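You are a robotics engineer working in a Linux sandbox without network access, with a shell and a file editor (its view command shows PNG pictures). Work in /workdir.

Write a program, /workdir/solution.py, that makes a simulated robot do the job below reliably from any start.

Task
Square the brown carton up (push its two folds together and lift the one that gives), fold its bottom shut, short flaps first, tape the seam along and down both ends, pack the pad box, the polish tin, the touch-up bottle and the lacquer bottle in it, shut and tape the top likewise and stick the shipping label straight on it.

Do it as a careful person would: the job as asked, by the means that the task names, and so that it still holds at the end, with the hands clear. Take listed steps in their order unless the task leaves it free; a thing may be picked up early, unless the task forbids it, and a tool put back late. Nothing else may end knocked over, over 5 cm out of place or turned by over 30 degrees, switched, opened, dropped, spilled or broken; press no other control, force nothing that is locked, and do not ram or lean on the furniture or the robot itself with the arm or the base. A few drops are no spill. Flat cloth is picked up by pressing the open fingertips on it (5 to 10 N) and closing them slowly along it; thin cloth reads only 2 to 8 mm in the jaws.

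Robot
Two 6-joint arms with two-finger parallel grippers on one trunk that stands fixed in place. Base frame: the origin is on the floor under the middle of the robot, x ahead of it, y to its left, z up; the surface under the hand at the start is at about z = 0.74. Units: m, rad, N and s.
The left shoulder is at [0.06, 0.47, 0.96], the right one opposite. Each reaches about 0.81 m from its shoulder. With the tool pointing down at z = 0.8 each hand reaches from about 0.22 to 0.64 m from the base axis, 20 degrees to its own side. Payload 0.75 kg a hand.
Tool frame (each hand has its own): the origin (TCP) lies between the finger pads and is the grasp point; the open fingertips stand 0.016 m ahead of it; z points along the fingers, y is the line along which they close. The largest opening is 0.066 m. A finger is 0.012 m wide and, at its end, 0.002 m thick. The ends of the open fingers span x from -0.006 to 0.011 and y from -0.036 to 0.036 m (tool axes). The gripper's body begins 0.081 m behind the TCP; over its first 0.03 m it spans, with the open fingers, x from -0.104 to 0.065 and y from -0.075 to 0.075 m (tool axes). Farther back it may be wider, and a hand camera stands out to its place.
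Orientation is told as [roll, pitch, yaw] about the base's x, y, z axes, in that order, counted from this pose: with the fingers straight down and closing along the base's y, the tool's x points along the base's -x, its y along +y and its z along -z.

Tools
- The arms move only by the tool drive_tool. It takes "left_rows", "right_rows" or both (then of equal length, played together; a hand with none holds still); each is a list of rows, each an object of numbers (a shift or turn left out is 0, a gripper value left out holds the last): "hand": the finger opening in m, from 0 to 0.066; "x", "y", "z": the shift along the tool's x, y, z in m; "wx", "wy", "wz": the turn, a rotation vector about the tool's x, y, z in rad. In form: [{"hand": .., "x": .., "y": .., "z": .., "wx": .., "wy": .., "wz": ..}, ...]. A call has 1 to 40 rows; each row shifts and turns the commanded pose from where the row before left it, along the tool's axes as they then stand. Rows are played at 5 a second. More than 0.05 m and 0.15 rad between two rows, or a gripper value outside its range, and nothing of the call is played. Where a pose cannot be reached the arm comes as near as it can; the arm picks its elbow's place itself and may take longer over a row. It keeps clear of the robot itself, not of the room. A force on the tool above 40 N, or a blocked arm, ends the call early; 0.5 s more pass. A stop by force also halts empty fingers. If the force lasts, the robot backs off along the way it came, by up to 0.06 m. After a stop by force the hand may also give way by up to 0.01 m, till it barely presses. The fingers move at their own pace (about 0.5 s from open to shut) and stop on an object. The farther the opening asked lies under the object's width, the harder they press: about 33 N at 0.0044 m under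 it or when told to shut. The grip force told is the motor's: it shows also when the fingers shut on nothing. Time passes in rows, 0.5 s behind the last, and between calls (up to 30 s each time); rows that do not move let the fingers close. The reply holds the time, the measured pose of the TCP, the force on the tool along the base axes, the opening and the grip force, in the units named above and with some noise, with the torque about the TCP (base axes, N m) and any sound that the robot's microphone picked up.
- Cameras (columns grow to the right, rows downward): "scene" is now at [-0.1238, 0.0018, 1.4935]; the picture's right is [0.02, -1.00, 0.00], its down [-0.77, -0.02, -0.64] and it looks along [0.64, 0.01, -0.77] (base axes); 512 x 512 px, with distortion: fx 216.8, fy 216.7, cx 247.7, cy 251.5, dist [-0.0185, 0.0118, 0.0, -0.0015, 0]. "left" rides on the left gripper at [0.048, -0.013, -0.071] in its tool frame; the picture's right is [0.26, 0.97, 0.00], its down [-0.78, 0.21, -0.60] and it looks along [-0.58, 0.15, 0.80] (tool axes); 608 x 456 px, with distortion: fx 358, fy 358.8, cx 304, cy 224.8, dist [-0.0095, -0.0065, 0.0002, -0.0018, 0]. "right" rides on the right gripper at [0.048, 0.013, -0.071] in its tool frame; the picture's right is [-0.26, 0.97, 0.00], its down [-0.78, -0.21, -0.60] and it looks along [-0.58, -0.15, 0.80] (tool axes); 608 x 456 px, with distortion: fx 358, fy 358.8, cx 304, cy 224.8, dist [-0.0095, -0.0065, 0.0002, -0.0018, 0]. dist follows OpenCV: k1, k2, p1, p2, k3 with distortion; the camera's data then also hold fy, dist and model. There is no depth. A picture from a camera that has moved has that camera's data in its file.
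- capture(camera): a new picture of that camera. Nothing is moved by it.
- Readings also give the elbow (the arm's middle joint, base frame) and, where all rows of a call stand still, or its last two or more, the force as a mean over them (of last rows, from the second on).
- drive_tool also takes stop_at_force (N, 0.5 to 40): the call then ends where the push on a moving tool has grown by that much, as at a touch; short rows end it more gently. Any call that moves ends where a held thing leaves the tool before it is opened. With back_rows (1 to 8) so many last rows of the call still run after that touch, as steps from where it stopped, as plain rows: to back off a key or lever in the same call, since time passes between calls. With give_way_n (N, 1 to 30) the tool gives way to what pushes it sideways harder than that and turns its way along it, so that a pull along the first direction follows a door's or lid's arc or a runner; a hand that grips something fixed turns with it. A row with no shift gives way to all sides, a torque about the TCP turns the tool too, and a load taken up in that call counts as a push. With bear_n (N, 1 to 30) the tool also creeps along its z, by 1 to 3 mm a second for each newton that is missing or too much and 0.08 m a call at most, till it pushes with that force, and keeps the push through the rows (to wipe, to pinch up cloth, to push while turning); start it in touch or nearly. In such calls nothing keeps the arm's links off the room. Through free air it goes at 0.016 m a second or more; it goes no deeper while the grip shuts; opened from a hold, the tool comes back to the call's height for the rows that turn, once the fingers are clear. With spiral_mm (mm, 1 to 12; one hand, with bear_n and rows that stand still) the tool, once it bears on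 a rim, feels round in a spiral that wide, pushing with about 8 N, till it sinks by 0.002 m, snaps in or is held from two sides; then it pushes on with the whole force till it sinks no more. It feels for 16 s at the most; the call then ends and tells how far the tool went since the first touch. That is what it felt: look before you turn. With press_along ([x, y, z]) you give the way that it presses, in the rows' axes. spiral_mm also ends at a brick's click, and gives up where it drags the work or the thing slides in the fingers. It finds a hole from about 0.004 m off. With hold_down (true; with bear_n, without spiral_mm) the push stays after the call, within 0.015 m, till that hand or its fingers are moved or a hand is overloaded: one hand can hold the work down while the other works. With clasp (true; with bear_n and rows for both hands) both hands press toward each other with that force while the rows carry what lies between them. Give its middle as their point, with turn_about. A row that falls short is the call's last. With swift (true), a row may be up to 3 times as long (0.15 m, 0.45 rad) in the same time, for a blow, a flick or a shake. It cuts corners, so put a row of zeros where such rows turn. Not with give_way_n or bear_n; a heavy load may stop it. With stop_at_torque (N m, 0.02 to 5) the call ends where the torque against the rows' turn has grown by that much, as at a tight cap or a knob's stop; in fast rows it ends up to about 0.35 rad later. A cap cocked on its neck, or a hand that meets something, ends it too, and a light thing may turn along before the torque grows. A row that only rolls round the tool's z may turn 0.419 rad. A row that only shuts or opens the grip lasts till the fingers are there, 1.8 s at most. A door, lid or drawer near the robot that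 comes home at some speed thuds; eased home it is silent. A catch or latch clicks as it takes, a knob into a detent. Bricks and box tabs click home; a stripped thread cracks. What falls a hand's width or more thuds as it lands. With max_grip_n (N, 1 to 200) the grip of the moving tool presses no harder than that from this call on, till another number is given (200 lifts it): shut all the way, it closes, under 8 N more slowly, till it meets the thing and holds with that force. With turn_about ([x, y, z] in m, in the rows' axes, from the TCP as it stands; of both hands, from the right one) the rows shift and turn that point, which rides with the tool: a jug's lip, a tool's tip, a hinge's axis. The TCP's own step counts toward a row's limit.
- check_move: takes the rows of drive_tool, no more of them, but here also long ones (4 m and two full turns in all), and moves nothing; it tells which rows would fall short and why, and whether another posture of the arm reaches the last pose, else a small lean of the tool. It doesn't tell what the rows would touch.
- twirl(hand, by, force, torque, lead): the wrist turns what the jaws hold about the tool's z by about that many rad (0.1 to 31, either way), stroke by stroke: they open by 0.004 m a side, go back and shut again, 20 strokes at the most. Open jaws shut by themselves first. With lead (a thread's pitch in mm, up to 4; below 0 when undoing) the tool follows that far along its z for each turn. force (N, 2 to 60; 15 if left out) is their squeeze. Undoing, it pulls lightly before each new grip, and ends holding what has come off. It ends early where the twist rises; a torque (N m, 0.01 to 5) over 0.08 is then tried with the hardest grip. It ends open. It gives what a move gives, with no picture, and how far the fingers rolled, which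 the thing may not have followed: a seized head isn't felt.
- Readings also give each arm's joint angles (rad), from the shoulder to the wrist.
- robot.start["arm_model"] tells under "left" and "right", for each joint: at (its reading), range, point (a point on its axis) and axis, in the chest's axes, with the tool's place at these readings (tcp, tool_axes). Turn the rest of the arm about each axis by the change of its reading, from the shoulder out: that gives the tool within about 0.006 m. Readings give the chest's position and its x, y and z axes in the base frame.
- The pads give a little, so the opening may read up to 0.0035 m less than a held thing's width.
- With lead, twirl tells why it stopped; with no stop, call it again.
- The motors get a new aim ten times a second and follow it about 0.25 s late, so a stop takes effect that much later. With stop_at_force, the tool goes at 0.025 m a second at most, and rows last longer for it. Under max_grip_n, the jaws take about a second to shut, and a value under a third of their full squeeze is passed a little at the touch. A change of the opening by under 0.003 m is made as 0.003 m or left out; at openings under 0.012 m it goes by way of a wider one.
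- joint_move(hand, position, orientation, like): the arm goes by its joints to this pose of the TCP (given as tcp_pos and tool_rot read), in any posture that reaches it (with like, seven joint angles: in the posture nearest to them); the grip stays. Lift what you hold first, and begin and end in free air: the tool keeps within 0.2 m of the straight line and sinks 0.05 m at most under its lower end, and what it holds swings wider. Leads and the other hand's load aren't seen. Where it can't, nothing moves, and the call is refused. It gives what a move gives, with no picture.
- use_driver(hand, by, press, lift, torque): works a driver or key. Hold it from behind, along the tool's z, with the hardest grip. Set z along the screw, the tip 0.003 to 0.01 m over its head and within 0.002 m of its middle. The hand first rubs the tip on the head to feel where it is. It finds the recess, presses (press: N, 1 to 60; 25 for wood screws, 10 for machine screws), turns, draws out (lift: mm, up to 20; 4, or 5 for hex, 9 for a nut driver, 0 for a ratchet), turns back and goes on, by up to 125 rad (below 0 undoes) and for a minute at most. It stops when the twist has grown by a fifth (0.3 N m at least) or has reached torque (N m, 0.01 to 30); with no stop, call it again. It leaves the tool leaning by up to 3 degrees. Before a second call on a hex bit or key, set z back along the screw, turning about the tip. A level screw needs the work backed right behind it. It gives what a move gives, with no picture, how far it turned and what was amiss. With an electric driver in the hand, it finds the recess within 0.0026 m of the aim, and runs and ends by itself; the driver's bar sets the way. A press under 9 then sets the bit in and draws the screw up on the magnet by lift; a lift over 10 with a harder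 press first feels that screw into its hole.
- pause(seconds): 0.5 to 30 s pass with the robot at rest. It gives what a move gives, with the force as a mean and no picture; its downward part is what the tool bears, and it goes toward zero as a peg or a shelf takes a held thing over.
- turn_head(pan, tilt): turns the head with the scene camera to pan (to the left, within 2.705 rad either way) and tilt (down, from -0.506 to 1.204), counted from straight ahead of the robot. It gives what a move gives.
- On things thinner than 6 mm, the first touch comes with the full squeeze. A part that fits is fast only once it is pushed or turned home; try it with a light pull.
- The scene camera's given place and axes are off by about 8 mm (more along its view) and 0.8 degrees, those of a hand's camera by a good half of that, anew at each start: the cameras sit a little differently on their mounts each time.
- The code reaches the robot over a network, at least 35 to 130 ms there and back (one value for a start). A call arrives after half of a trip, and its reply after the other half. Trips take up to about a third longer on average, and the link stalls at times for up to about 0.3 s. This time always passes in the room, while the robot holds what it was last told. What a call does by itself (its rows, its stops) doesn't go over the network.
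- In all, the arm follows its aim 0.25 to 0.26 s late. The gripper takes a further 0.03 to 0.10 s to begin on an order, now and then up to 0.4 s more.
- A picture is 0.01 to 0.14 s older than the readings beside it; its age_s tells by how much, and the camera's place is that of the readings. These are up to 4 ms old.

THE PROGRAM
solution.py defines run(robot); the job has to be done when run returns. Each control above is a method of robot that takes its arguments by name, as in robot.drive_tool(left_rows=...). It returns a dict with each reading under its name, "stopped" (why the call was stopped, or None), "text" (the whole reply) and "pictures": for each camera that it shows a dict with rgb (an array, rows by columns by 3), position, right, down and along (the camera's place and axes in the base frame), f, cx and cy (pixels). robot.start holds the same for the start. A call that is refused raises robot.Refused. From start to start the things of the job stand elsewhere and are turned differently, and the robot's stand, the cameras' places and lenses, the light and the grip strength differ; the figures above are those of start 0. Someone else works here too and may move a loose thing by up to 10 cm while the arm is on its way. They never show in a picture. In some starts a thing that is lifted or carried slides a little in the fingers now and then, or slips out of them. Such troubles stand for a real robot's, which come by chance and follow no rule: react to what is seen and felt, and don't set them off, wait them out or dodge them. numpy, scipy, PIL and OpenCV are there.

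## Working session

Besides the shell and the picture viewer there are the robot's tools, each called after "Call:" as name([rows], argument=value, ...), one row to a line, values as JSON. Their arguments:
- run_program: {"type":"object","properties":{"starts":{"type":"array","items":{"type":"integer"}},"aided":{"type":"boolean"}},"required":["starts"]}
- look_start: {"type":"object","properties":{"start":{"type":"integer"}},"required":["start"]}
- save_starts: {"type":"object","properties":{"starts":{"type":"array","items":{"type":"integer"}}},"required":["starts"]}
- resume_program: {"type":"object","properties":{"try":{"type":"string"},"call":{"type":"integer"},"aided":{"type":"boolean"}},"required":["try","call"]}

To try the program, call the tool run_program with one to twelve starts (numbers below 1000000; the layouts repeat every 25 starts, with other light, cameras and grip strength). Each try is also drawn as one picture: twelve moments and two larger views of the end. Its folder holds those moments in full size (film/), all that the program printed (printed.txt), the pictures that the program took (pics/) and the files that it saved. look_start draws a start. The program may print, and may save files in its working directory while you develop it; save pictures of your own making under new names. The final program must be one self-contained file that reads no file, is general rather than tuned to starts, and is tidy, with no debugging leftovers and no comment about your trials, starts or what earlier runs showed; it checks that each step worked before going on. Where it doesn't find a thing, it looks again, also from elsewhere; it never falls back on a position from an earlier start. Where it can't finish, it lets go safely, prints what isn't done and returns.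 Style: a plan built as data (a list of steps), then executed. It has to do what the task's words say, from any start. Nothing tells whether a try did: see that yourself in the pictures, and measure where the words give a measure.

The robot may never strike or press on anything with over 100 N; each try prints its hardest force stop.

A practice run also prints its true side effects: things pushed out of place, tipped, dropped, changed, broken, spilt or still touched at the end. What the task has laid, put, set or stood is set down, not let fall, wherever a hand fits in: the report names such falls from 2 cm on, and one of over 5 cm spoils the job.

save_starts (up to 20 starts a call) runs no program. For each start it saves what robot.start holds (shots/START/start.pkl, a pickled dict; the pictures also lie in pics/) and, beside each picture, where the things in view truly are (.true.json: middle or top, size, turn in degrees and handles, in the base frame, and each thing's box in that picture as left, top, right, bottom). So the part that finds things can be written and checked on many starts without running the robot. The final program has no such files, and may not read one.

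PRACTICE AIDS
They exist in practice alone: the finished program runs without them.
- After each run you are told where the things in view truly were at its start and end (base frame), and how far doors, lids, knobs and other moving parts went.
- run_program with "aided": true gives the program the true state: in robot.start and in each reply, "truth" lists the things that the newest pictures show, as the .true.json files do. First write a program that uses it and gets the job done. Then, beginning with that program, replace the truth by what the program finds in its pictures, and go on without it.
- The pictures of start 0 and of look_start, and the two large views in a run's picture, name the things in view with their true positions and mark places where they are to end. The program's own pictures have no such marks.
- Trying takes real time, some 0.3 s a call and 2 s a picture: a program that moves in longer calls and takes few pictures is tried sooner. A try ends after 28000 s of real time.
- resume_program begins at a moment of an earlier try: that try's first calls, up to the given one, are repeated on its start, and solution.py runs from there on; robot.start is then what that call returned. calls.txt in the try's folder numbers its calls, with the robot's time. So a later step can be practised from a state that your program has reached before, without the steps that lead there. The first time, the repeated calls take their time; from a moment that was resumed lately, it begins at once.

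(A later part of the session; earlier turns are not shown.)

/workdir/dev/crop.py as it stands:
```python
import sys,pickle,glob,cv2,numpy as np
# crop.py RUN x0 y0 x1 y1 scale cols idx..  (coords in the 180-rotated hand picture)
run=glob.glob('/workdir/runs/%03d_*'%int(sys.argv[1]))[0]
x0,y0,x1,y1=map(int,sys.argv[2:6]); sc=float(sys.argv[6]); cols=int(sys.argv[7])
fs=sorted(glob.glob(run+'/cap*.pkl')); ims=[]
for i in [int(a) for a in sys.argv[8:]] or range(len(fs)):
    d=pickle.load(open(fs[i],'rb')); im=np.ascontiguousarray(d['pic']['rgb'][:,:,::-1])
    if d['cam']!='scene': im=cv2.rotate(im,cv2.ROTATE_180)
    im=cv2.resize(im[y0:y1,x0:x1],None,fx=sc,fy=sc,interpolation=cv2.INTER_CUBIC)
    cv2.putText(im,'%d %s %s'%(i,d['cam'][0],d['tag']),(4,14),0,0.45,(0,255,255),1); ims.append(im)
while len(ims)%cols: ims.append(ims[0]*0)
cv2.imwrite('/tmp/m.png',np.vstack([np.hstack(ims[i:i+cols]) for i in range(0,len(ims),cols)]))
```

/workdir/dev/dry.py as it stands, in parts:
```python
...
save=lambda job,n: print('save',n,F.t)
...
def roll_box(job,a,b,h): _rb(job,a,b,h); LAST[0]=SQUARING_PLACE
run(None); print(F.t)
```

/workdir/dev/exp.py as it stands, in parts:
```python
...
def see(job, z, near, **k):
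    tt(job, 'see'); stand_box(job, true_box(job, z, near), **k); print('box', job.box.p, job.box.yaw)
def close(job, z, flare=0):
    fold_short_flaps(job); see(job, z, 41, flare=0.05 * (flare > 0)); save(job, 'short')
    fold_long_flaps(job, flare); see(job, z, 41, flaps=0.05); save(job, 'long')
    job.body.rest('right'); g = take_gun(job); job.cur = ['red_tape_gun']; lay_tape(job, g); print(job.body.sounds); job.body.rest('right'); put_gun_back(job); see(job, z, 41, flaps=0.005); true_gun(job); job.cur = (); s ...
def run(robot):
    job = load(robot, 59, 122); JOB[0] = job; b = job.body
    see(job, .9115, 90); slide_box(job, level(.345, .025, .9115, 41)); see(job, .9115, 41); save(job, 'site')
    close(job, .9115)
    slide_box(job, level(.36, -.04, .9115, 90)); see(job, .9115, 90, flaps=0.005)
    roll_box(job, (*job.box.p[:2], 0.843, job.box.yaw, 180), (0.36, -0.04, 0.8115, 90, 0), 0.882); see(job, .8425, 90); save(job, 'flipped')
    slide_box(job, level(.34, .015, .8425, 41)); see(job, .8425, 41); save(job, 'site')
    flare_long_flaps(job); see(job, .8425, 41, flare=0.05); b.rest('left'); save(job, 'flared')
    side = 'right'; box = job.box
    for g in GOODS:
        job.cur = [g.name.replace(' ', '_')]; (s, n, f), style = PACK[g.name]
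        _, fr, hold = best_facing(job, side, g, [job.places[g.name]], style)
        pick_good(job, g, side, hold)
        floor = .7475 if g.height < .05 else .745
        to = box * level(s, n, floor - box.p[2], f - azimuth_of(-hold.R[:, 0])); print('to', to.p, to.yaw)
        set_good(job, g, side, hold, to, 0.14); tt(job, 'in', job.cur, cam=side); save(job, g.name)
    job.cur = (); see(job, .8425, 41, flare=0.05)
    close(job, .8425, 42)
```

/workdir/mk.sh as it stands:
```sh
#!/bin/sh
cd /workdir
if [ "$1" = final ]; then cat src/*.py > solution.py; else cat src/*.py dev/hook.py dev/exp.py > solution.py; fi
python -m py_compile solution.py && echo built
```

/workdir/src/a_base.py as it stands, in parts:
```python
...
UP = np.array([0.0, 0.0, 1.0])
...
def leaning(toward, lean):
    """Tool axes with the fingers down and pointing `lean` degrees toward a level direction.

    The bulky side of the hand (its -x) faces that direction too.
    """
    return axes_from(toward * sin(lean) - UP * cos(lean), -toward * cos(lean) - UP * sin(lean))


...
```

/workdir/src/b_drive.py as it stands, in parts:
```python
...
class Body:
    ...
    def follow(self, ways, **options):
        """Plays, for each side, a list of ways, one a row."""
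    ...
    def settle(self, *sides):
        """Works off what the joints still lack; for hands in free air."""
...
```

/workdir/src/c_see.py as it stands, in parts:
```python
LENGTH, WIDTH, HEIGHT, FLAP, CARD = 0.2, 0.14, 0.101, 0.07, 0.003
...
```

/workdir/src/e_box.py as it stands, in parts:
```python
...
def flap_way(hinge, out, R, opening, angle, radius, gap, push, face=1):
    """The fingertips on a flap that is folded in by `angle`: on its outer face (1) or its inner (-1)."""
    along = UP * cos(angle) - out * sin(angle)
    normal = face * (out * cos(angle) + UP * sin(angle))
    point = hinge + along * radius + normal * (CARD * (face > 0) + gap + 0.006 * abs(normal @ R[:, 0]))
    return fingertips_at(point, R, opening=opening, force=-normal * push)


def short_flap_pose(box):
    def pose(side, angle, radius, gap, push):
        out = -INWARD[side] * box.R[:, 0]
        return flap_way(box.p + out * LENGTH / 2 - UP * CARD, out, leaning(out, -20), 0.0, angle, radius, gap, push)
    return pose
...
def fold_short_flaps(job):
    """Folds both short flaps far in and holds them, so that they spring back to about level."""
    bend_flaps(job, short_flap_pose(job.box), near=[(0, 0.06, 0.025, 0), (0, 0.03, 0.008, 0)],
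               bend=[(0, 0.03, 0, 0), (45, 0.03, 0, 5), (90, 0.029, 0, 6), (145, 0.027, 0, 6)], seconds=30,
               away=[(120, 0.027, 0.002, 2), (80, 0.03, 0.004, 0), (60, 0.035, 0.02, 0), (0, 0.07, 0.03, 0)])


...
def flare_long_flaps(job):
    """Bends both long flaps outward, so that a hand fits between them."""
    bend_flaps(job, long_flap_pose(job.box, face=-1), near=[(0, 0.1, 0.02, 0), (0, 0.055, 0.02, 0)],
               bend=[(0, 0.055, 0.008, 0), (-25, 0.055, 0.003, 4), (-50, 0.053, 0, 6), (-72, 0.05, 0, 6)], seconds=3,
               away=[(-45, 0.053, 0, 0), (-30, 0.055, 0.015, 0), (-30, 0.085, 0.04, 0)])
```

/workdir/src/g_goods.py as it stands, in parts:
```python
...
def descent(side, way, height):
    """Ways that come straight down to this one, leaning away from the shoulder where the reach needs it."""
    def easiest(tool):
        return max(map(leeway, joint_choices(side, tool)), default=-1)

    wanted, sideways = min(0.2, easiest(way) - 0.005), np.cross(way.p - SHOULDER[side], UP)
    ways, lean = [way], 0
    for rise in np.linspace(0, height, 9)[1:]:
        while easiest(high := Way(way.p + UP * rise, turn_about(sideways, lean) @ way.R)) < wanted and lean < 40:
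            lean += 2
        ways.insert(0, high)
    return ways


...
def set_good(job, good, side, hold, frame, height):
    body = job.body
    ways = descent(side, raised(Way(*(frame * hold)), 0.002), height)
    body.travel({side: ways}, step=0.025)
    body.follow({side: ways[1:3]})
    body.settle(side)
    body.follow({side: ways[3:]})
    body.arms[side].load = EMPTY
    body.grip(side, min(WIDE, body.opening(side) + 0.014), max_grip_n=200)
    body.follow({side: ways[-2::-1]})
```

```bash
cd /workdir; sed -i 's/set_good(job, g, side, hold, to, 0.14)/set_good(job, g, side, hold, to, 0.195)/' dev/exp.py; sed -i 's/for rise in np.linspace(0, height, 9)\[1:\]:/for rise in height * np.linspace(0, 1, 6 + int(height \/ 0.015))[1:] ** 1.3:/' src/g_goods.py
python - <<'E'
s=open('/workdir/src/g_goods.py').read()
s=s.replace("""    body.follow({side: ways[1:3]})
    body.settle(side)
    body.follow({side: ways[3:]})""","""    middle = len(ways) // 3
    body.follow({side: ways[1:middle]})
    body.settle(side)
    body.follow({side: ways[middle:]})""")
open('/workdir/src/g_goods.py','w').write(s)
E
cat >> dev/dry.py <<'E'
E
sed -i 's/^run(None); print(F.t)/if "-d" in sys.argv:\n    _d=descent\n    def descent(s,w,h):\n        o=_d(s,w,h)\n        if h>.1: print("lean",[(round(x.p[2]-w.p[2],2),round(np.degrees(norm(turn_between(x.R,w.R))))) for x in o[:9]])\n        return o\nrun(None); print(F.t)/' dev/dry.py; python dev/dry.py -d | grep "route\|lean\|Fail\|Err"; ./mk.sh
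```

```text
lean [(np.float64(0.19), 0), (np.float64(0.18), 0), (np.float64(0.17), 0), (np.float64(0.15), 0), (np.float64(0.14), 0), (np.float64(0.13), 0), (np.float64(0.12), 0), (np.float64(0.1), 0), (np.float64(0.09), 0)]
lean [(np.float64(0.2), 0), (np.float64(0.18), 0), (np.float64(0.17), 0), (np.float64(0.15), 0), (np.float64(0.14), 0), (np.float64(0.13), 0), (np.float64(0.12), 0), (np.float64(0.1), 0), (np.float64(0.09), 0)]
lean [(np.float64(0.2), 2), (np.float64(0.18), 0), (np.float64(0.17), 0), (np.float64(0.15), 0), (np.float64(0.14), 0), (np.float64(0.13), 0), (np.float64(0.12), 0), (np.float64(0.1), 0), (np.float64(0.09), 0)]
lean [(np.float64(0.2), 2), (np.float64(0.18), 0), (np.float64(0.17), 0), (np.float64(0.15), 0), (np.float64(0.14), 0), (np.float64(0.13), 0), (np.float64(0.12), 0), (np.float64(0.1), 0), (np.float64(0.09), 0)]
built
```

Call:
resume_program(try="059_start1", call=122, aided=true)

```text
start 1: the program crashed; ended at 303 s after 18 calls; force stops 0; side effects: none; picture: runs/061_start1/film.png
truly, at the start (base frame, m): brown carton middle [0.363, 0.145, 0.742], turned -90.0 degrees; pad box middle [0.604, 0.056, 0.754], turned 46.0 degrees; brown carton inside top [0.318, 0.145, 0.813], turned -90.0 degrees; polish tin middle [0.437, -0.235, 0.753], turned 12.0 degrees; touch-up bottle middle [0.598, -0.302, 0.777], turned -30.0 degrees; lacquer bottle middle [0.612, -0.198, 0.777], turned -174.0 degrees; shipping label middle [0.576, 0.24, 0.815], turned -90.0 degrees; brown carton back wall middle [0.363, 0.005, 0.751], turned to 178.0 degrees (shut 90.0, open 0.0); brown carton back bottom flap middle [0.277, 0.005, 0.751], turned to 0.0 degrees (shut 90.0, open 0.0); brown carton left bottom flap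 middle [0.28, 0.175, 0.748], turned to 0.0 degrees (shut 90.0, open 0.0); brown carton back top flap middle [0.449, 0.005, 0.751], turned to 0.0 degrees (shut 90.0, open 0.0); brown carton left wall middle [0.363, 0.175, 0.748], turned to 2.0 degrees (shut 90.0, open 0.0); brown carton front bottom flap middle [0.277, 0.145, 0.742], turned to 0.0 degrees (shut 90.0, open 0.0); brown carton left top flap middle [0.445, 0.175, 0.748], turned to 0.0 degrees (shut 90.0, open 0.0); brown carton front top flap middle [0.449, 0.145, 0.742], turned to 0.0 degrees (shut 90.0, open 0.0); red tape gun middle [0.406, 0.384, 0.769], turned 2.0 degrees
truly, at the end (base frame, m): brown carton middle [0.273, 0.053, 0.861], turned -95.0 degrees; pad box middle [0.459, -0.499, 0.754], turned -4.0 degrees; brown carton inside top [0.345, 0.047, 0.906], turned -95.0 degrees; polish tin middle [0.457, -0.63, 0.753], turned -36.0 degrees; touch-up bottle middle [0.328, -0.739, 0.777], turned -93.0 degrees; lacquer bottle middle [0.332, -0.597, 0.777], turned 140.0 degrees; shipping label middle [0.576, 0.24, 0.815], turned -90.0 degrees; brown carton right bottom flap middle [0.326, -0.083, 0.944], turned to 1.5 degrees (shut 90.0, open 0.0); brown carton left bottom flap middle [0.344, 0.116, 0.944], turned to 3.7 degrees (shut 90.0, open 0.0); brown carton front bottom flap middle [0.273, 0.053, 0.948], turned to -1.2 degrees (shut 90.0, open 0.0); brown carton back bottom flap middle [0.398, -0.019, 0.948], turned to -0.8 degrees (shut 90.0, open 0.0); brown carton right wall middle [0.325, -0.084, 0.861], turned to 64.5 degrees (shut 90.0, open 0.0); brown carton left wall middle [0.346, 0.118, 0.861], turned to 64.5 degrees (shut 90.0, open 0.0); brown carton back wall middle [0.397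, -0.019, 0.861], turned to 115.5 degrees (shut 90.0, open 0.0); brown carton right top flap middle [0.325, -0.084, 0.779], turned to 0.0 degrees (shut 90.0, open 0.0); brown carton left top flap middle [0.346, 0.118, 0.779], turned to 0.0 degrees (shut 90.0, open 0.0)
truly, parts that move: brown carton back wall turns from 90 (shut) to 0 (open) degrees: 178 at the start, 91.7 to 178 on the way, 115.5 at the end; brown carton back bottom flap turns from 90 (shut) to 0 (open) degrees: 0 at the start, -1.3 to 0 on the way, -0.8 at the end; brown carton left bottom flap turns from 90 (shut) to 0 (open) degrees: 0 at the start, 0 to 4.1 on the way, 3.7 at the end; brown carton back top flap turns from 90 (shut) to 0 (open) degrees: 0 at the start, 0 to 0.8 on the way, 0.8 at the end; brown carton left wall turns from 90 (shut) to 0 (open) degrees: 2 at the start, 2 to 88.3 on the way, 64.5 at the end; brown carton front bottom flap turns from 90 (shut) to 0 (open) degrees: 0 at the start, -1.5 to 0.2 on the way, -1.2 at the end; brown carton left top flap turns from 90 (shut) to 0 (open) degrees: 0 at the start, 0 to 0 on the way, 0 at the end; brown carton front top flap turns from 90 (shut) to 0 (open) degrees: 0 at the start, -0.7 to 0 on the way, -0.7 at the end
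] y-92 t89 | miss [14 16 -3] [ 1  3 19]
  T#137 bend_flaps wait  lb=4 lw=50 rw=50 in [0.363, 0.075, 0.908] y-92 c [0.292, 0.078, 0.861] y-92 t89 | miss [14 18 -7] [-2  3 19]
  T#139 bend_flaps 0,0.07,0.03,0  lb=3 lw=64 rw=64 in [0.345, 0.047, 0.906] y-95 c [0.273, 0.053, 0.861] y-95 t90 | miss [-1  0  0] [ 1 -1  3]
  T#140 see lb=3 lw=64 rw=64 in [0.345, 0.047, 0.906] y-95 c [0.273, 0.053, 0.861] y-95 t90 | miss [-1  0  0] [ 1 -1  3]
box [0.3355 0.017  0.9115] 85.0
== saved at call 140 t=302 short
Traceback (most recent call last):
  File "solution.py", line 1093, in run
    close(job, .9115)
    ~~~~~^^^^^^^^^^^^
  File "solution.py", line 1088, in close
    fold_long_flaps(job, flare); see(job, z, 41, flaps=0.05); save(job, 'long')
    ~~~~~~~~~~~~~~~^^^^^^^^^^^^
  File "solution.py", line 774, in fold_long_flaps
    bend_flaps(job, long_flap_pose(job.box),
    ~~~~~~~~~~^^^^^^^^^^^^^^^^^^^^^^^^^^^^^^
  File "solution.py", line 757, in bend_flaps
    body.approach(SIDES, pose, near, bend, away)
    ~~~~~~~~~~~~~^^^^^^^^^^^^^^^^^^^^^^^^^^^^^^^
  File "solution.py", line 562, in approach
    self.travel({side: ways_through(side, pose, keys) for side in sides})
    ~~~~~~~~~~~^^^^^^^^^^^^^^^^^^^^^^^^^^^^^^^^^^^^^^^^^^^^^^^^^^^^^^^^^^
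  File "solution.py", line 548, in travel
    tracks = {side: self.track_to(side, ways, step) for side, ways in goals.items()}
                    ~~~~~~~~~~~~~^^^^^^^^^^^^^^^^^^
  File "solution.py", line 533, in track_to
    require(goal is not None, f'the {side} hand cannot reach')
    ~~~~~~~^^^^^^^^^^^^^^^^^^^^^^^^^^^^^^^^^^^^^^^^^^^^^^^^^^^
  File "solution.py", line 33, in require
    raise Failure(complaint)
<run_path>.Failure: the right hand cannot reach
```

```bash
cd /workdir; python - <<'E'
s=open('src/e_box.py').read()
s=s.replace("""near=[(0, 0.06, 0.025, 0), (0, 0.03, 0.008, 0)],
               bend=[(0, 0.03, 0, 0), (45, 0.03, 0, 5), (90, 0.029, 0, 6), (145, 0.027, 0, 6)], seconds=30,""","""near=[(0, 0.07, 0.025, 0), (0, 0.06, 0.008, 0)],
               bend=[(5, 0.06, 0, 0), (45, 0.057, 0, 2), (90, 0.05, 0, 3), (98, 0.027, 0, 5), (145, 0.027, 0, 7)],
               seconds=30,""")
open('src/e_box.py','w').write(s)
E
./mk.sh
```

```text
built
```

Call:
resume_program(try="059_start1", call=122, aided=true)

```text
start 1: the program crashed; ended at 319 s after 23 calls; force stops 0; side effects: parcel back bottom is still touched; parcel front bottom is still touched; picture: runs/062_start1/film.png
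truly, at the start (base frame, m): brown carton middle [0.363, 0.145, 0.742], turned -90.0 degrees; pad box middle [0.604, 0.056, 0.754], turned 46.0 degrees; brown carton inside top [0.318, 0.145, 0.813], turned -90.0 degrees; polish tin middle [0.437, -0.235, 0.753], turned 12.0 degrees; touch-up bottle middle [0.598, -0.302, 0.777], turned -30.0 degrees; lacquer bottle middle [0.612, -0.198, 0.777], turned -174.0 degrees; shipping label middle [0.576, 0.24, 0.815], turned -90.0 degrees; brown carton back wall middle [0.363, 0.005, 0.751], turned to 178.0 degrees (shut 90.0, open 0.0); brown carton back bottom flap middle [0.277, 0.005, 0.751], turned to 0.0 degrees (shut 90.0, open 0.0); brown carton left bottom flap middle [0.28, 0.175, 0.748], turned to 0.0 degrees (shut 90.0, open 0.0); brown carton back top flap middle [0.449, 0.005, 0.751], turned to 0.0 degrees (shut 90.0, open 0.0); brown carton left wall middle [0.363, 0.175, 0.748], turned to 2.0 degrees (shut 90.0, open 0.0); brown carton front bottom flap middle [0.277, 0.145, 0.742], turned to 0.0 degrees (shut 90.0, open 0.0); brown carton left top flap middle [0.445, 0.175, 0.748], turned to 0.0 degrees (shut 90.0, open 0.0); brown carton front top flap middle [0.449, 0.145, 0.742], turned to 0.0 degrees (shut 90.0, open 0.0); red tape gun middle [0.406, 0.384, 0.769], turned 2.0 degrees
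truly, at the end (base frame, m): brown carton middle [0.309, 0.055, 0.861], turned -139.0 degrees; pad box middle [0.459, -0.499, 0.754], turned -4.0 degrees; brown carton inside top [0.356, 0.0, 0.906], turned -139.0 degrees; polish tin middle [0.457, -0.63, 0.753], turned -36.0 degrees; touch-up bottle middle [0.328, -0.739, 0.777], turned -93.0 degrees; lacquer bottle middle [0.332, -0.597, 0.777], turned 140.0 degrees; shipping label middle [0.576, 0.24, 0.815], turned -90.0 degrees; brown carton front bottom flap middle [0.31, 0.053, 0.948], turned to 3.3 degrees (shut 90.0, open 0.0); brown carton back bottom flap middle [0.402, -0.053, 0.948], turned to 3.2 degrees (shut 90.0, open 0.0); brown carton back wall middle [0.403, -0.054, 0.861], turned to 89.8 degrees (shut 90.0, open 0.0); brown carton left bottom flap middle [0.408, 0.044, 0.92], turned to 71.1 degrees (shut 90.0, open 0.0); brown carton right bottom flap middle [0.305, -0.043, 0.913], turned to 82.4 degrees (shut 90.0, open 0.0); brown carton right wall middle [0.279, -0.066, 0.861], turned to 90.2 degrees (shut 90.0, open 0.0); brown carton left wall middle [0.434, 0.066, 0.861], turned to 90.2 degrees (shut 90.0, open 0.0); brown carton front top flap middle [0.309, 0.054, 0.775], turned to 0.5 degrees (shut 90.0, open 0.0); brown carton back top flap middle [0.403, -0.054, 0.775], turned to 0.9 degrees (shut 90.0, open 0.0)
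truly, parts that move: brown carton back wall turns from 90 (shut) to 0 (open) degrees: 178 at the start, 89.8 to 178 on the way, 89.8 at the end; brown carton back bottom flap turns from 90 (shut) to 0 (open) degrees: 0 at the start, 0 to 3.2 on the way, 3.2 at the end; brown carton left bottom flap turns from 90 (shut) to 0 (open) degrees: 0 at the start, 0 to 118.6 on the way, 71.1 at the end; brown carton back top flap turns from 90 (shut) to 0 (open) degrees: 0 at the start, 0 to 0.9 on the way, 0.9 at the end; brown carton left wall turns from 90 (shut) to 0 (open) degrees: 2 at the start, 2 to 90.2 on the way, 90.2 at the end; brown carton front bottom flap turns from 90 (shut) to 0 (open) degrees: 0 at the start, -0.1 to 3.3 on the way, 3.3 at the end; brown carton left top flap turns from 90 (shut) to 0 (open) degrees: 0 at the start, 0 to 0 on the way, 0 at the end; brown carton front top flap turns from 90 (shut) to 0 (open) degrees: 0 at the start, -0.2 to 0.5 on the way, 0.5 at the end
rt
  T#143 bend_flaps 0,0.045,0.004,0  lb=71 lw=87 rb=82 rw=87 in [0.343, 0.023, 0.906] y-138 c [0.294, 0.076, 0.861] y-138 t90 | miss [-2  0 -1] [ 1 -2 -1]
   > 145 stopped in row 15 (right hand): the arm was blocked (hand on something outside); the commanded pose is now the measured one
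Traceback (most recent call last):
  File "solution.py", line 1094, in run
    close(job, .9115)
    ~~~~~^^^^^^^^^^^^
  File "solution.py", line 1089, in close
    fold_long_flaps(job, flare); see(job, z, 41, flaps=0.05); save(job, 'long')
    ~~~~~~~~~~~~~~~^^^^^^^^^^^^
  File "solution.py", line 775, in fold_long_flaps
    bend_flaps(job, long_flap_pose(job.box),
    ~~~~~~~~~~^^^^^^^^^^^^^^^^^^^^^^^^^^^^^^
  File "solution.py", line 760, in bend_flaps
    body.sweep(SIDES, pose, bend, step=0.004)
    ~~~~~~~~~~^^^^^^^^^^^^^^^^^^^^^^^^^^^^^^^
  File "solution.py", line 1060, in g
    r = f(self, *a, **k)
  File "solution.py", line 440, in sweep
    self.follow({side: [pose(side, *key) for key in between] for side in sides})
    ~~~~~~~~~~~^^^^^^^^^^^^^^^^^^^^^^^^^^^^^^^^^^^^^^^^^^^^^^^^^^^^^^^^^^^^^^^^^
  File "solution.py", line 424, in follow
    self.play(tracks, **options)
    ~~~~~~~~~^^^^^^^^^^^^^^^^^^^
  File "solution.py", line 415, in play
    self.take(self.robot.drive_tool(**{s + '_rows': r[first:first + 40] for s, r in rows.items()}, **options))
    ~~~~~~~~~^^^^^^^^^^^^^^^^^^^^^^^^^^^^^^^^^^^^^^^^^^^^^^^^^^^^^^^^^^^^^^^^^^^^^^^^^^^^^^^^^^^^^^^^^^^^^^^^^
  File "solution.py", line 392, in take
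    raise Stopped(reply['stopped'] or 'a hand fell short')
<run_path>.Stopped: stopped in row 15 (right hand): the arm was blocked (hand on something outside); the commanded pose is now the measured one
```

```bash
cd /workdir; grep "T#\|^box" runs/062_start1/printed.txt | cut -c1-170 | head -9 | tail -6; python dev/crop.py 62 190 190 330 310 5 2 4 5;  ls runs/062_start1/film; python - <<'E'
import cv2,glob,numpy as np
a=cv2.imread('/tmp/m.png'); f=sorted(glob.glob('/workdir/runs/062_start1/film/*'))
print(cv2.imread(f[0]).shape)
E
```

```text
  T#128 see lw=88 rw=88 in [0.343, 0.022, 0.906] y-138 c [0.295, 0.076, 0.861] y-138 t90 | miss [-2 -1  0] [ 3 -1  1]
box [0.3415 0.0205 0.9115] 42.0
  T#131 bend_flaps 0,0.06,0.008,0  lw=88 rw=88 in [0.343, 0.022, 0.906] y-138 c [0.295, 0.076, 0.861] y-138 t90 | miss [1 0 2] [ 3 -2 -1]
  T#135 bend_flaps 145,0.027,0,7  lb=117 lw=87 rb=133 rw=87 in [0.343, 0.023, 0.906] y-138 c [0.295, 0.076, 0.861] y-138 t90 | miss [-5 -3  3] [-2  0  4]
  T#137 bend_flaps wait  lb=118 lw=87 rb=136 rw=87 in [0.343, 0.023, 0.906] y-138 c [0.295, 0.076, 0.861] y-138 t90 | miss [-4 -2  3] [-3 -1  4]
  T#139 bend_flaps 0,0.07,0.03,0  lb=71 lw=87 rb=82 rw=87 in [0.343, 0.023, 0.906] y-138 c [0.294, 0.076, 0.861] y-138 t90 | miss [-2  0 -1] [ 0 -2  2]
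00_231s.png
01_231s.png
02_232s.png
03_250s.png
04_251s.png
05_259s.png
06_270s.png
07_301s.png
08_301s.png
09_307s.png
10_315s.png
11_319s.png
(400, 640, 3)
```

View /workdir/runs/062_start1/film.png

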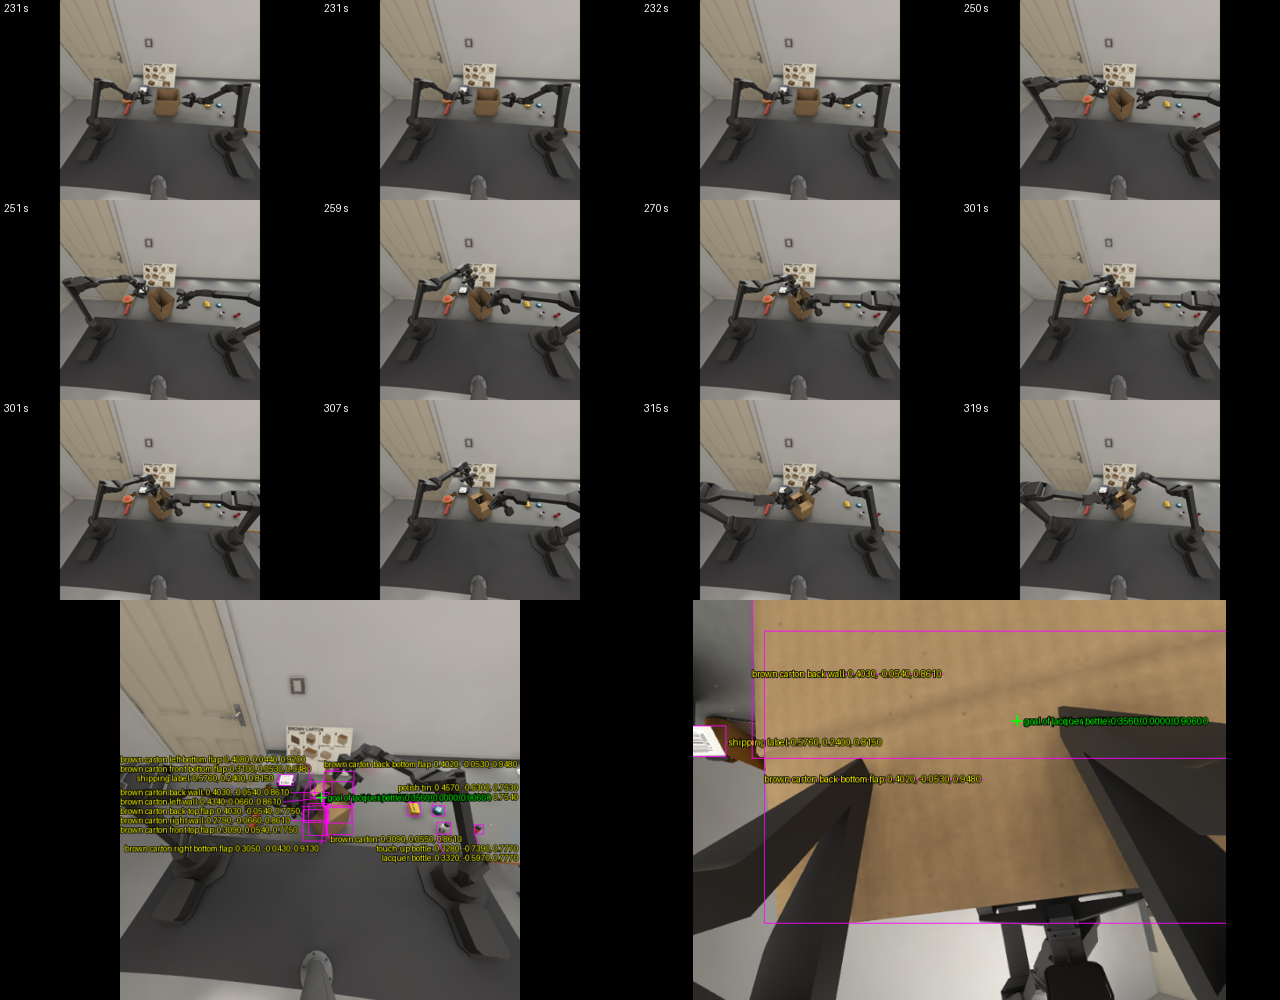

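```bash
cd /workdir; sed -i 's/(98, 0.027, 0, 5), (145, 0.027, 0, 7)\]/(98, 0.027, 0, 5), (148, 0.027, -0.003, 11)]/' src/e_box.py
./mk.sh
```

```text
built
```

Call:
resume_program(try="059_start1", call=122, aided=true)

```text
start 1: the program crashed; ended at 320 s after 24 calls; force stops 0; side effects: parcel back bottom is still touched; parcel front bottom is still touched; picture: runs/063_start1/film.png
truly, at the start (base frame, m): brown carton middle [0.363, 0.145, 0.742], turned -90.0 degrees; pad box middle [0.604, 0.056, 0.754], turned 46.0 degrees; brown carton inside top [0.318, 0.145, 0.813], turned -90.0 degrees; polish tin middle [0.437, -0.235, 0.753], turned 12.0 degrees; touch-up bottle middle [0.598, -0.302, 0.777], turned -30.0 degrees; lacquer bottle middle [0.612, -0.198, 0.777], turned -174.0 degrees; shipping label middle [0.576, 0.24, 0.815], turned -90.0 degrees; brown carton back wall middle [0.363, 0.005, 0.751], turned to 178.0 degrees (shut 90.0, open 0.0); brown carton back bottom flap middle [0.277, 0.005, 0.751], turned to 0.0 degrees (shut 90.0, open 0.0); brown carton left bottom flap middle [0.28, 0.175, 0.748], turned to 0.0 degrees (shut 90.0, open 0.0); brown carton back top flap middle [0.449, 0.005, 0.751], turned to 0.0 degrees (shut 90.0, open 0.0); brown carton left wall middle [0.363, 0.175, 0.748], turned to 2.0 degrees (shut 90.0, open 0.0); brown carton front bottom flap middle [0.277, 0.145, 0.742], turned to 0.0 degrees (shut 90.0, open 0.0); brown carton left top flap middle [0.445, 0.175, 0.748], turned to 0.0 degrees (shut 90.0, open 0.0); brown carton front top flap middle [0.449, 0.145, 0.742], turned to 0.0 degrees (shut 90.0, open 0.0); red tape gun middle [0.406, 0.384, 0.769], turned 2.0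 degrees
truly, at the end (base frame, m): brown carton middle [0.306, 0.058, 0.862], turned -139.0 degrees; pad box middle [0.459, -0.499, 0.754], turned -4.0 degrees; brown carton inside top [0.353, 0.004, 0.905], turned -139.0 degrees; polish tin middle [0.457, -0.63, 0.753], turned -36.0 degrees; touch-up bottle middle [0.328, -0.739, 0.777], turned -93.0 degrees; lacquer bottle middle [0.332, -0.597, 0.777], turned 140.0 degrees; shipping label middle [0.576, 0.24, 0.815], turned -90.0 degrees; brown carton front bottom flap middle [0.317, 0.046, 0.944], turned to 26.0 degrees (shut 90.0, open 0.0); brown carton back bottom flap middle [0.403, -0.047, 0.946], turned to 2.3 degrees (shut 90.0, open 0.0); brown carton back wall middle [0.403, -0.047, 0.859], turned to 88.3 degrees (shut 90.0, open 0.0); brown carton left bottom flap middle [0.406, 0.048, 0.914], turned to 79.7 degrees (shut 90.0, open 0.0); brown carton right bottom flap middle [0.304, -0.038, 0.909], turned to 86.7 degrees (shut 90.0, open 0.0); brown carton left wall middle [0.431, 0.072, 0.86], turned to 91.7 degrees (shut 90.0, open 0.0); brown carton right wall middle [0.278, -0.061, 0.86], turned to 91.7 degrees (shut 90.0, open 0.0); brown carton back top flap middle [0.396, -0.039, 0.774], turned to 14.9 degrees (shut 90.0, open 0.0); brown carton front top flap middle [0.304, 0.06, 0.775], turned to -0.9 degrees (shut 90.0, open 0.0)
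truly, parts that move: brown carton back wall turns from 90 (shut) to 0 (open) degrees: 178 at the start, 88.3 to 178 on the way, 88.3 at the end; brown carton back bottom flap turns from 90 (shut) to 0 (open) degrees: 0 at the start, -0.1 to 2.3 on the way, 2.3 at the end; brown carton left bottom flap turns from 90 (shut) to 0 (open) degrees: 0 at the start, 0 to 128.9 on the way, 79.7 at the end; brown carton back top flap turns from 90 (shut) to 0 (open) degrees: 0 at the start, 0 to 14.9 on the way, 14.9 at the end; brown carton left wall turns from 90 (shut) to 0 (open) degrees: 2 at the start, 2 to 91.7 on the way, 91.7 at the end; brown carton front bottom flap turns from 90 (shut) to 0 (open) degrees: 0 at the start, 0 to 26 on the way, 26 at the end; brown carton left top flap turns from 90 (shut) to 0 (open) degrees: 0 at the start, 0 to 0 on the way, 0 at the end; brown carton front top flap turns from 90 (shut) to 0 (open) degrees: 0 at the start, -0.9 to 0.9 on the way, -0.9 at the end
rt
  T#143 bend_flaps 0,0.045,0.004,0  lb=77 lw=87 rb=85 rw=87 in [0.345, 0.024, 0.906] y-138 c [0.297, 0.077, 0.861] y-138 t90 | miss [-2 -1 -1] [ 1 -1 -4]
   > 146 stopped in row 17 (right hand): the arm was blocked (hand on something outside); the commanded pose is now the measured one
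Traceback (most recent call last):
  File "solution.py", line 1094, in run
    close(job, .9115)
    ~~~~~^^^^^^^^^^^^
  File "solution.py", line 1089, in close
    fold_long_flaps(job, flare); see(job, z, 41, flaps=0.05); save(job, 'long')
    ~~~~~~~~~~~~~~~^^^^^^^^^^^^
  File "solution.py", line 775, in fold_long_flaps
    bend_flaps(job, long_flap_pose(job.box),
    ~~~~~~~~~~^^^^^^^^^^^^^^^^^^^^^^^^^^^^^^
  File "solution.py", line 760, in bend_flaps
    body.sweep(SIDES, pose, bend, step=0.004)
    ~~~~~~~~~~^^^^^^^^^^^^^^^^^^^^^^^^^^^^^^^
  File "solution.py", line 1060, in g
    r = f(self, *a, **k)
  File "solution.py", line 440, in sweep
    self.follow({side: [pose(side, *key) for key in between] for side in sides})
    ~~~~~~~~~~~^^^^^^^^^^^^^^^^^^^^^^^^^^^^^^^^^^^^^^^^^^^^^^^^^^^^^^^^^^^^^^^^^
  File "solution.py", line 424, in follow
    self.play(tracks, **options)
    ~~~~~~~~~^^^^^^^^^^^^^^^^^^^
  File "solution.py", line 415, in play
    self.take(self.robot.drive_tool(**{s + '_rows': r[first:first + 40] for s, r in rows.items()}, **options))
    ~~~~~~~~~^^^^^^^^^^^^^^^^^^^^^^^^^^^^^^^^^^^^^^^^^^^^^^^^^^^^^^^^^^^^^^^^^^^^^^^^^^^^^^^^^^^^^^^^^^^^^^^^^
  File "solution.py", line 392, in take
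    raise Stopped(reply['stopped'] or 'a hand fell short')
<run_path>.Stopped: stopped in row 17 (right hand): the arm was blocked (hand on something outside); the commanded pose is now the measured one
```

```bash
cd /workdir; grep "T#\|^box" runs/063_start1/printed.txt | cut -c1-170 | head -9 | tail -4; python dev/crop.py 63 200 195 310 285 6 2 4 5
```

```text
  T#131 bend_flaps 0,0.06,0.008,0  lw=88 rw=88 in [0.343, 0.022, 0.906] y-139 c [0.295, 0.076, 0.861] y-139 t90 | miss [ 0 -1  2] [ 3 -2  0]
  T#135 bend_flaps 148,0.027,-0.003,11  lb=126 lw=87 rb=142 rw=87 in [0.346, 0.024, 0.906] y-138 c [0.298, 0.077, 0.861] y-138 t90 | miss [1 0 6] [0 0 6]
  T#137 bend_flaps wait  lb=128 lw=86 rb=141 rw=86 in [0.346, 0.024, 0.906] y-138 c [0.298, 0.077, 0.861] y-138 t90 | miss [2 1 5] [0 0 6]
  T#139 bend_flaps 0,0.07,0.03,0  lb=77 lw=87 rb=85 rw=87 in [0.345, 0.024, 0.906] y-138 c [0.297, 0.077, 0.861] y-138 t90 | miss [ 0  1 -2] [2 0 1]
```

View /tmp/m.png

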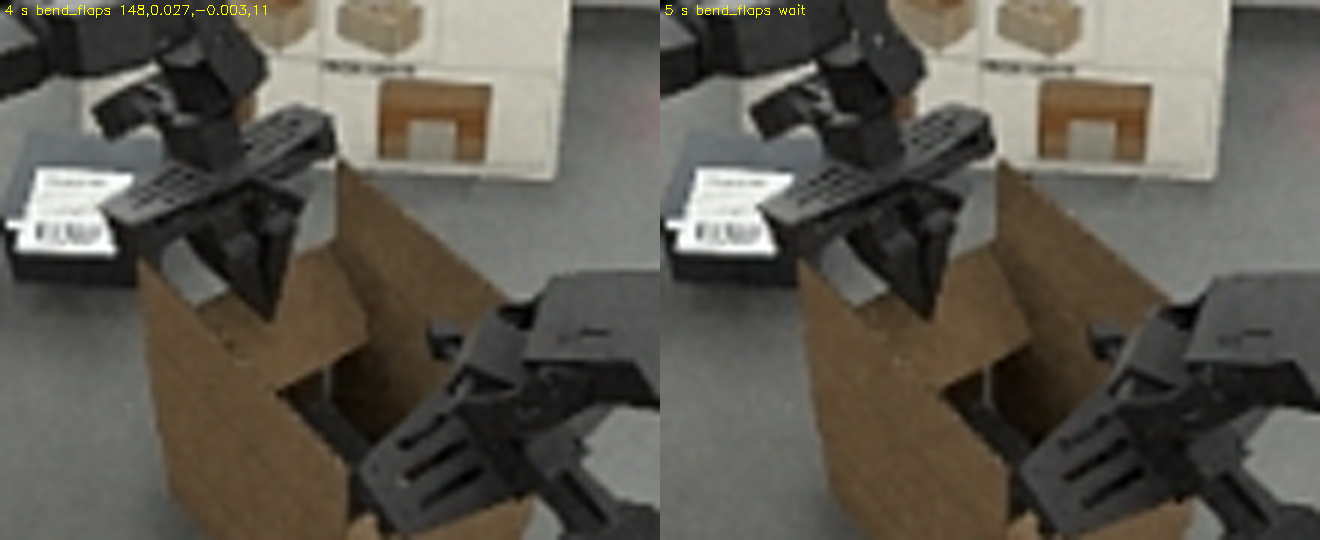

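```bash
cd /workdir; python - <<'E'
s=open('src/e_box.py').read()
s=s.replace("(90, 0.05, 0, 3), (98, 0.027, 0, 5), (148, 0.027, -0.003, 11)]","(90, 0.05, 0, 3), (149, 0.047, 0, 6)]")
s=s.replace("away=[(120, 0.027, 0.002, 2), (80, 0.03, 0.004, 0), (60, 0.035, 0.02, 0), (0, 0.07, 0.03, 0)]","away=[(120, 0.047, 0.002, 1), (80, 0.047, 0.004, 0), (60, 0.047, 0.02, 0), (0, 0.07, 0.03, 0)]")
s=s.replace("return flap_way(box.p + out * LENGTH / 2 - UP * CARD, out, leaning(out, -20), 0.0,","R = leaning(out, -np.interp(angle, (45, 110), (20, 12)))\n        return flap_way(box.p + out * LENGTH / 2 - UP * CARD, out, R, 0.0,")
open('src/e_box.py','w').write(s)
s=open('dev/exp.py').read()
s=s.replace("    close(job, .9115)\n","    flare_long_flaps(job); see(job, .9115, 41, flare=0.05); save(job, 'flared')\n    close(job, .9115, 42)\n")
open('dev/exp.py','w').write(s)
E
python dev/dry.py -v | grep "route\|Fail\|Err\|149"; ./mk.sh
```

```text
  59 bend_flaps 149,0.047,0,6  [0.78 0.67 1.15 0.21 1.34 1.45] [ 1.13  0.47  1.51 -0.1   0.98 -2.68] gap 0.037
 483 bend_flaps 149,0.047,0,6  [0.8  0.77 1.21 0.23 1.18 1.43] [ 1.13  0.55  1.63 -0.12  0.78 -2.65] gap 0.037
built
```

Call:
resume_program(try="059_start1", call=122, aided=true)

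```text
start 1: the program crashed; ended at 341 s after 35 calls; force stops 0; side effects: parcel back is still touched; parcel back bottom is still touched; parcel front bottom is still touched; picture: runs/064_start1/film.png
truly, at the start (base frame, m): brown carton middle [0.363, 0.145, 0.742], turned -90.0 degrees; pad box middle [0.604, 0.056, 0.754], turned 46.0 degrees; brown carton inside top [0.318, 0.145, 0.813], turned -90.0 degrees; polish tin middle [0.437, -0.235, 0.753], turned 12.0 degrees; touch-up bottle middle [0.598, -0.302, 0.777], turned -30.0 degrees; lacquer bottle middle [0.612, -0.198, 0.777], turned -174.0 degrees; shipping label middle [0.576, 0.24, 0.815], turned -90.0 degrees; brown carton back wall middle [0.363, 0.005, 0.751], turned to 178.0 degrees (shut 90.0, open 0.0); brown carton back bottom flap middle [0.277, 0.005, 0.751], turned to 0.0 degrees (shut 90.0, open 0.0); brown carton left bottom flap middle [0.28, 0.175, 0.748], turned to 0.0 degrees (shut 90.0, open 0.0); brown carton back top flap middle [0.449, 0.005, 0.751], turned to 0.0 degrees (shut 90.0, open 0.0); brown carton left wall middle [0.363, 0.175, 0.748], turned to 2.0 degrees (shut 90.0, open 0.0); brown carton front bottom flap middle [0.277, 0.145, 0.742], turned to 0.0 degrees (shut 90.0, open 0.0); brown carton left top flap middle [0.445, 0.175, 0.748], turned to 0.0 degrees (shut 90.0, open 0.0); brown carton front top flap middle [0.449, 0.145, 0.742], turned to 0.0 degrees (shut 90.0, open 0.0); red tape gun middle [0.406, 0.384, 0.769], turned 2.0 degrees
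truly, at the end (base frame, m): brown carton middle [0.312, 0.058, 0.882], turned -139.0 degrees; pad box middle [0.459, -0.499, 0.754], turned -4.0 degrees; brown carton inside top [0.356, 0.006, 0.93], turned -139.0 degrees; polish tin middle [0.457, -0.63, 0.753], turned -36.0 degrees; touch-up bottle middle [0.328, -0.739, 0.777], turned -93.0 degrees; lacquer bottle middle [0.332, -0.597, 0.777], turned 140.0 degrees; shipping label middle [0.576, 0.24, 0.815], turned -90.0 degrees; brown carton back bottom flap middle [0.416, -0.055, 0.974], turned to -25.2 degrees (shut 90.0, open 0.0); brown carton front bottom flap middle [0.299, 0.07, 0.965], turned to -20.5 degrees (shut 90.0, open 0.0); brown carton back wall middle [0.411, -0.045, 0.89], turned to 87.4 degrees (shut 90.0, open 0.0); brown carton right bottom flap middle [0.308, -0.035, 0.931], turned to 89.6 degrees (shut 90.0, open 0.0); brown carton left bottom flap middle [0.41, 0.05, 0.935], turned to 89.7 degrees (shut 90.0, open 0.0); brown carton right wall middle [0.285, -0.061, 0.883], turned to 92.6 degrees (shut 90.0, open 0.0); brown carton left wall middle [0.438, 0.074, 0.889], turned to 92.6 degrees (shut 90.0, open 0.0); brown carton front top flap middle [0.317, 0.056, 0.796], turned to 0.4 degrees (shut 90.0, open 0.0); brown carton back top flap middle [0.415, -0.047, 0.804], turned to 1.1 degrees (shut 90.0, open 0.0)
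truly, parts that move: brown carton back wall turns from 90 (shut) to 0 (open) degrees: 178 at the start, 87.4 to 178 on the way, 87.4 at the end; brown carton back bottom flap turns from 90 (shut) to 0 (open) degrees: 0 at the start, -84.4 to 0 on the way, -25.2 at the end; brown carton left bottom flap turns from 90 (shut) to 0 (open) degrees: 0 at the start, 0 to 148 on the way, 89.7 at the end; brown carton back top flap turns from 90 (shut) to 0 (open) degrees: 0 at the start, 0 to 1.6 on the way, 1.1 at the end; brown carton left wall turns from 90 (shut) to 0 (open) degrees: 2 at the start, 2 to 92.6 on the way, 92.6 at the end; brown carton front bottom flap turns from 90 (shut) to 0 (open) degrees: 0 at the start, -82.9 to 0.2 on the way, -20.5 at the end; brown carton left top flap turns from 90 (shut) to 0 (open) degrees: 0 at the start, 0 to 0 on the way, 0 at the end; brown carton front top flap turns from 90 (shut) to 0 (open) degrees: 0 at the start, -0.2 to 3.1 on the way, 0.4 at the end
45,0.004,0  fb=-41 kb=-41 kt=1 lb=93 lw=87 rb=93 rw=87 in [0.345, 0.025, 0.906] y-138 c [0.297, 0.079, 0.861] y-138 t90 | miss [-1  0  0] [ 4 -2  4]
   > 157 stopped in row 21 (right hand): the arm was blocked (hand on something outside); the commanded pose is now the measured one
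Traceback (most recent call last):
  File "solution.py", line 1096, in run
    close(job, .9115, 42)
    ~~~~~^^^^^^^^^^^^^^^^
  File "solution.py", line 1090, in close
    fold_long_flaps(job, flare); see(job, z, 41, flaps=0.05); save(job, 'long')
    ~~~~~~~~~~~~~~~^^^^^^^^^^^^
  File "solution.py", line 776, in fold_long_flaps
    bend_flaps(job, long_flap_pose(job.box),
    ~~~~~~~~~~^^^^^^^^^^^^^^^^^^^^^^^^^^^^^^
  File "solution.py", line 761, in bend_flaps
    body.sweep(SIDES, pose, bend, step=0.004)
    ~~~~~~~~~~^^^^^^^^^^^^^^^^^^^^^^^^^^^^^^^
  File "solution.py", line 1061, in g
    r = f(self, *a, **k)
  File "solution.py", line 440, in sweep
    self.follow({side: [pose(side, *key) for key in between] for side in sides})
    ~~~~~~~~~~~^^^^^^^^^^^^^^^^^^^^^^^^^^^^^^^^^^^^^^^^^^^^^^^^^^^^^^^^^^^^^^^^^
  File "solution.py", line 424, in follow
    self.play(tracks, **options)
    ~~~~~~~~~^^^^^^^^^^^^^^^^^^^
  File "solution.py", line 415, in play
    self.take(self.robot.drive_tool(**{s + '_rows': r[first:first + 40] for s, r in rows.items()}, **options))
    ~~~~~~~~~^^^^^^^^^^^^^^^^^^^^^^^^^^^^^^^^^^^^^^^^^^^^^^^^^^^^^^^^^^^^^^^^^^^^^^^^^^^^^^^^^^^^^^^^^^^^^^^^^
  File "solution.py", line 392, in take
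    raise Stopped(reply['stopped'] or 'a hand fell short')
<run_path>.Stopped: stopped in row 21 (right hand): the arm was blocked (hand on something outside); the commanded pose is now the measured one
```

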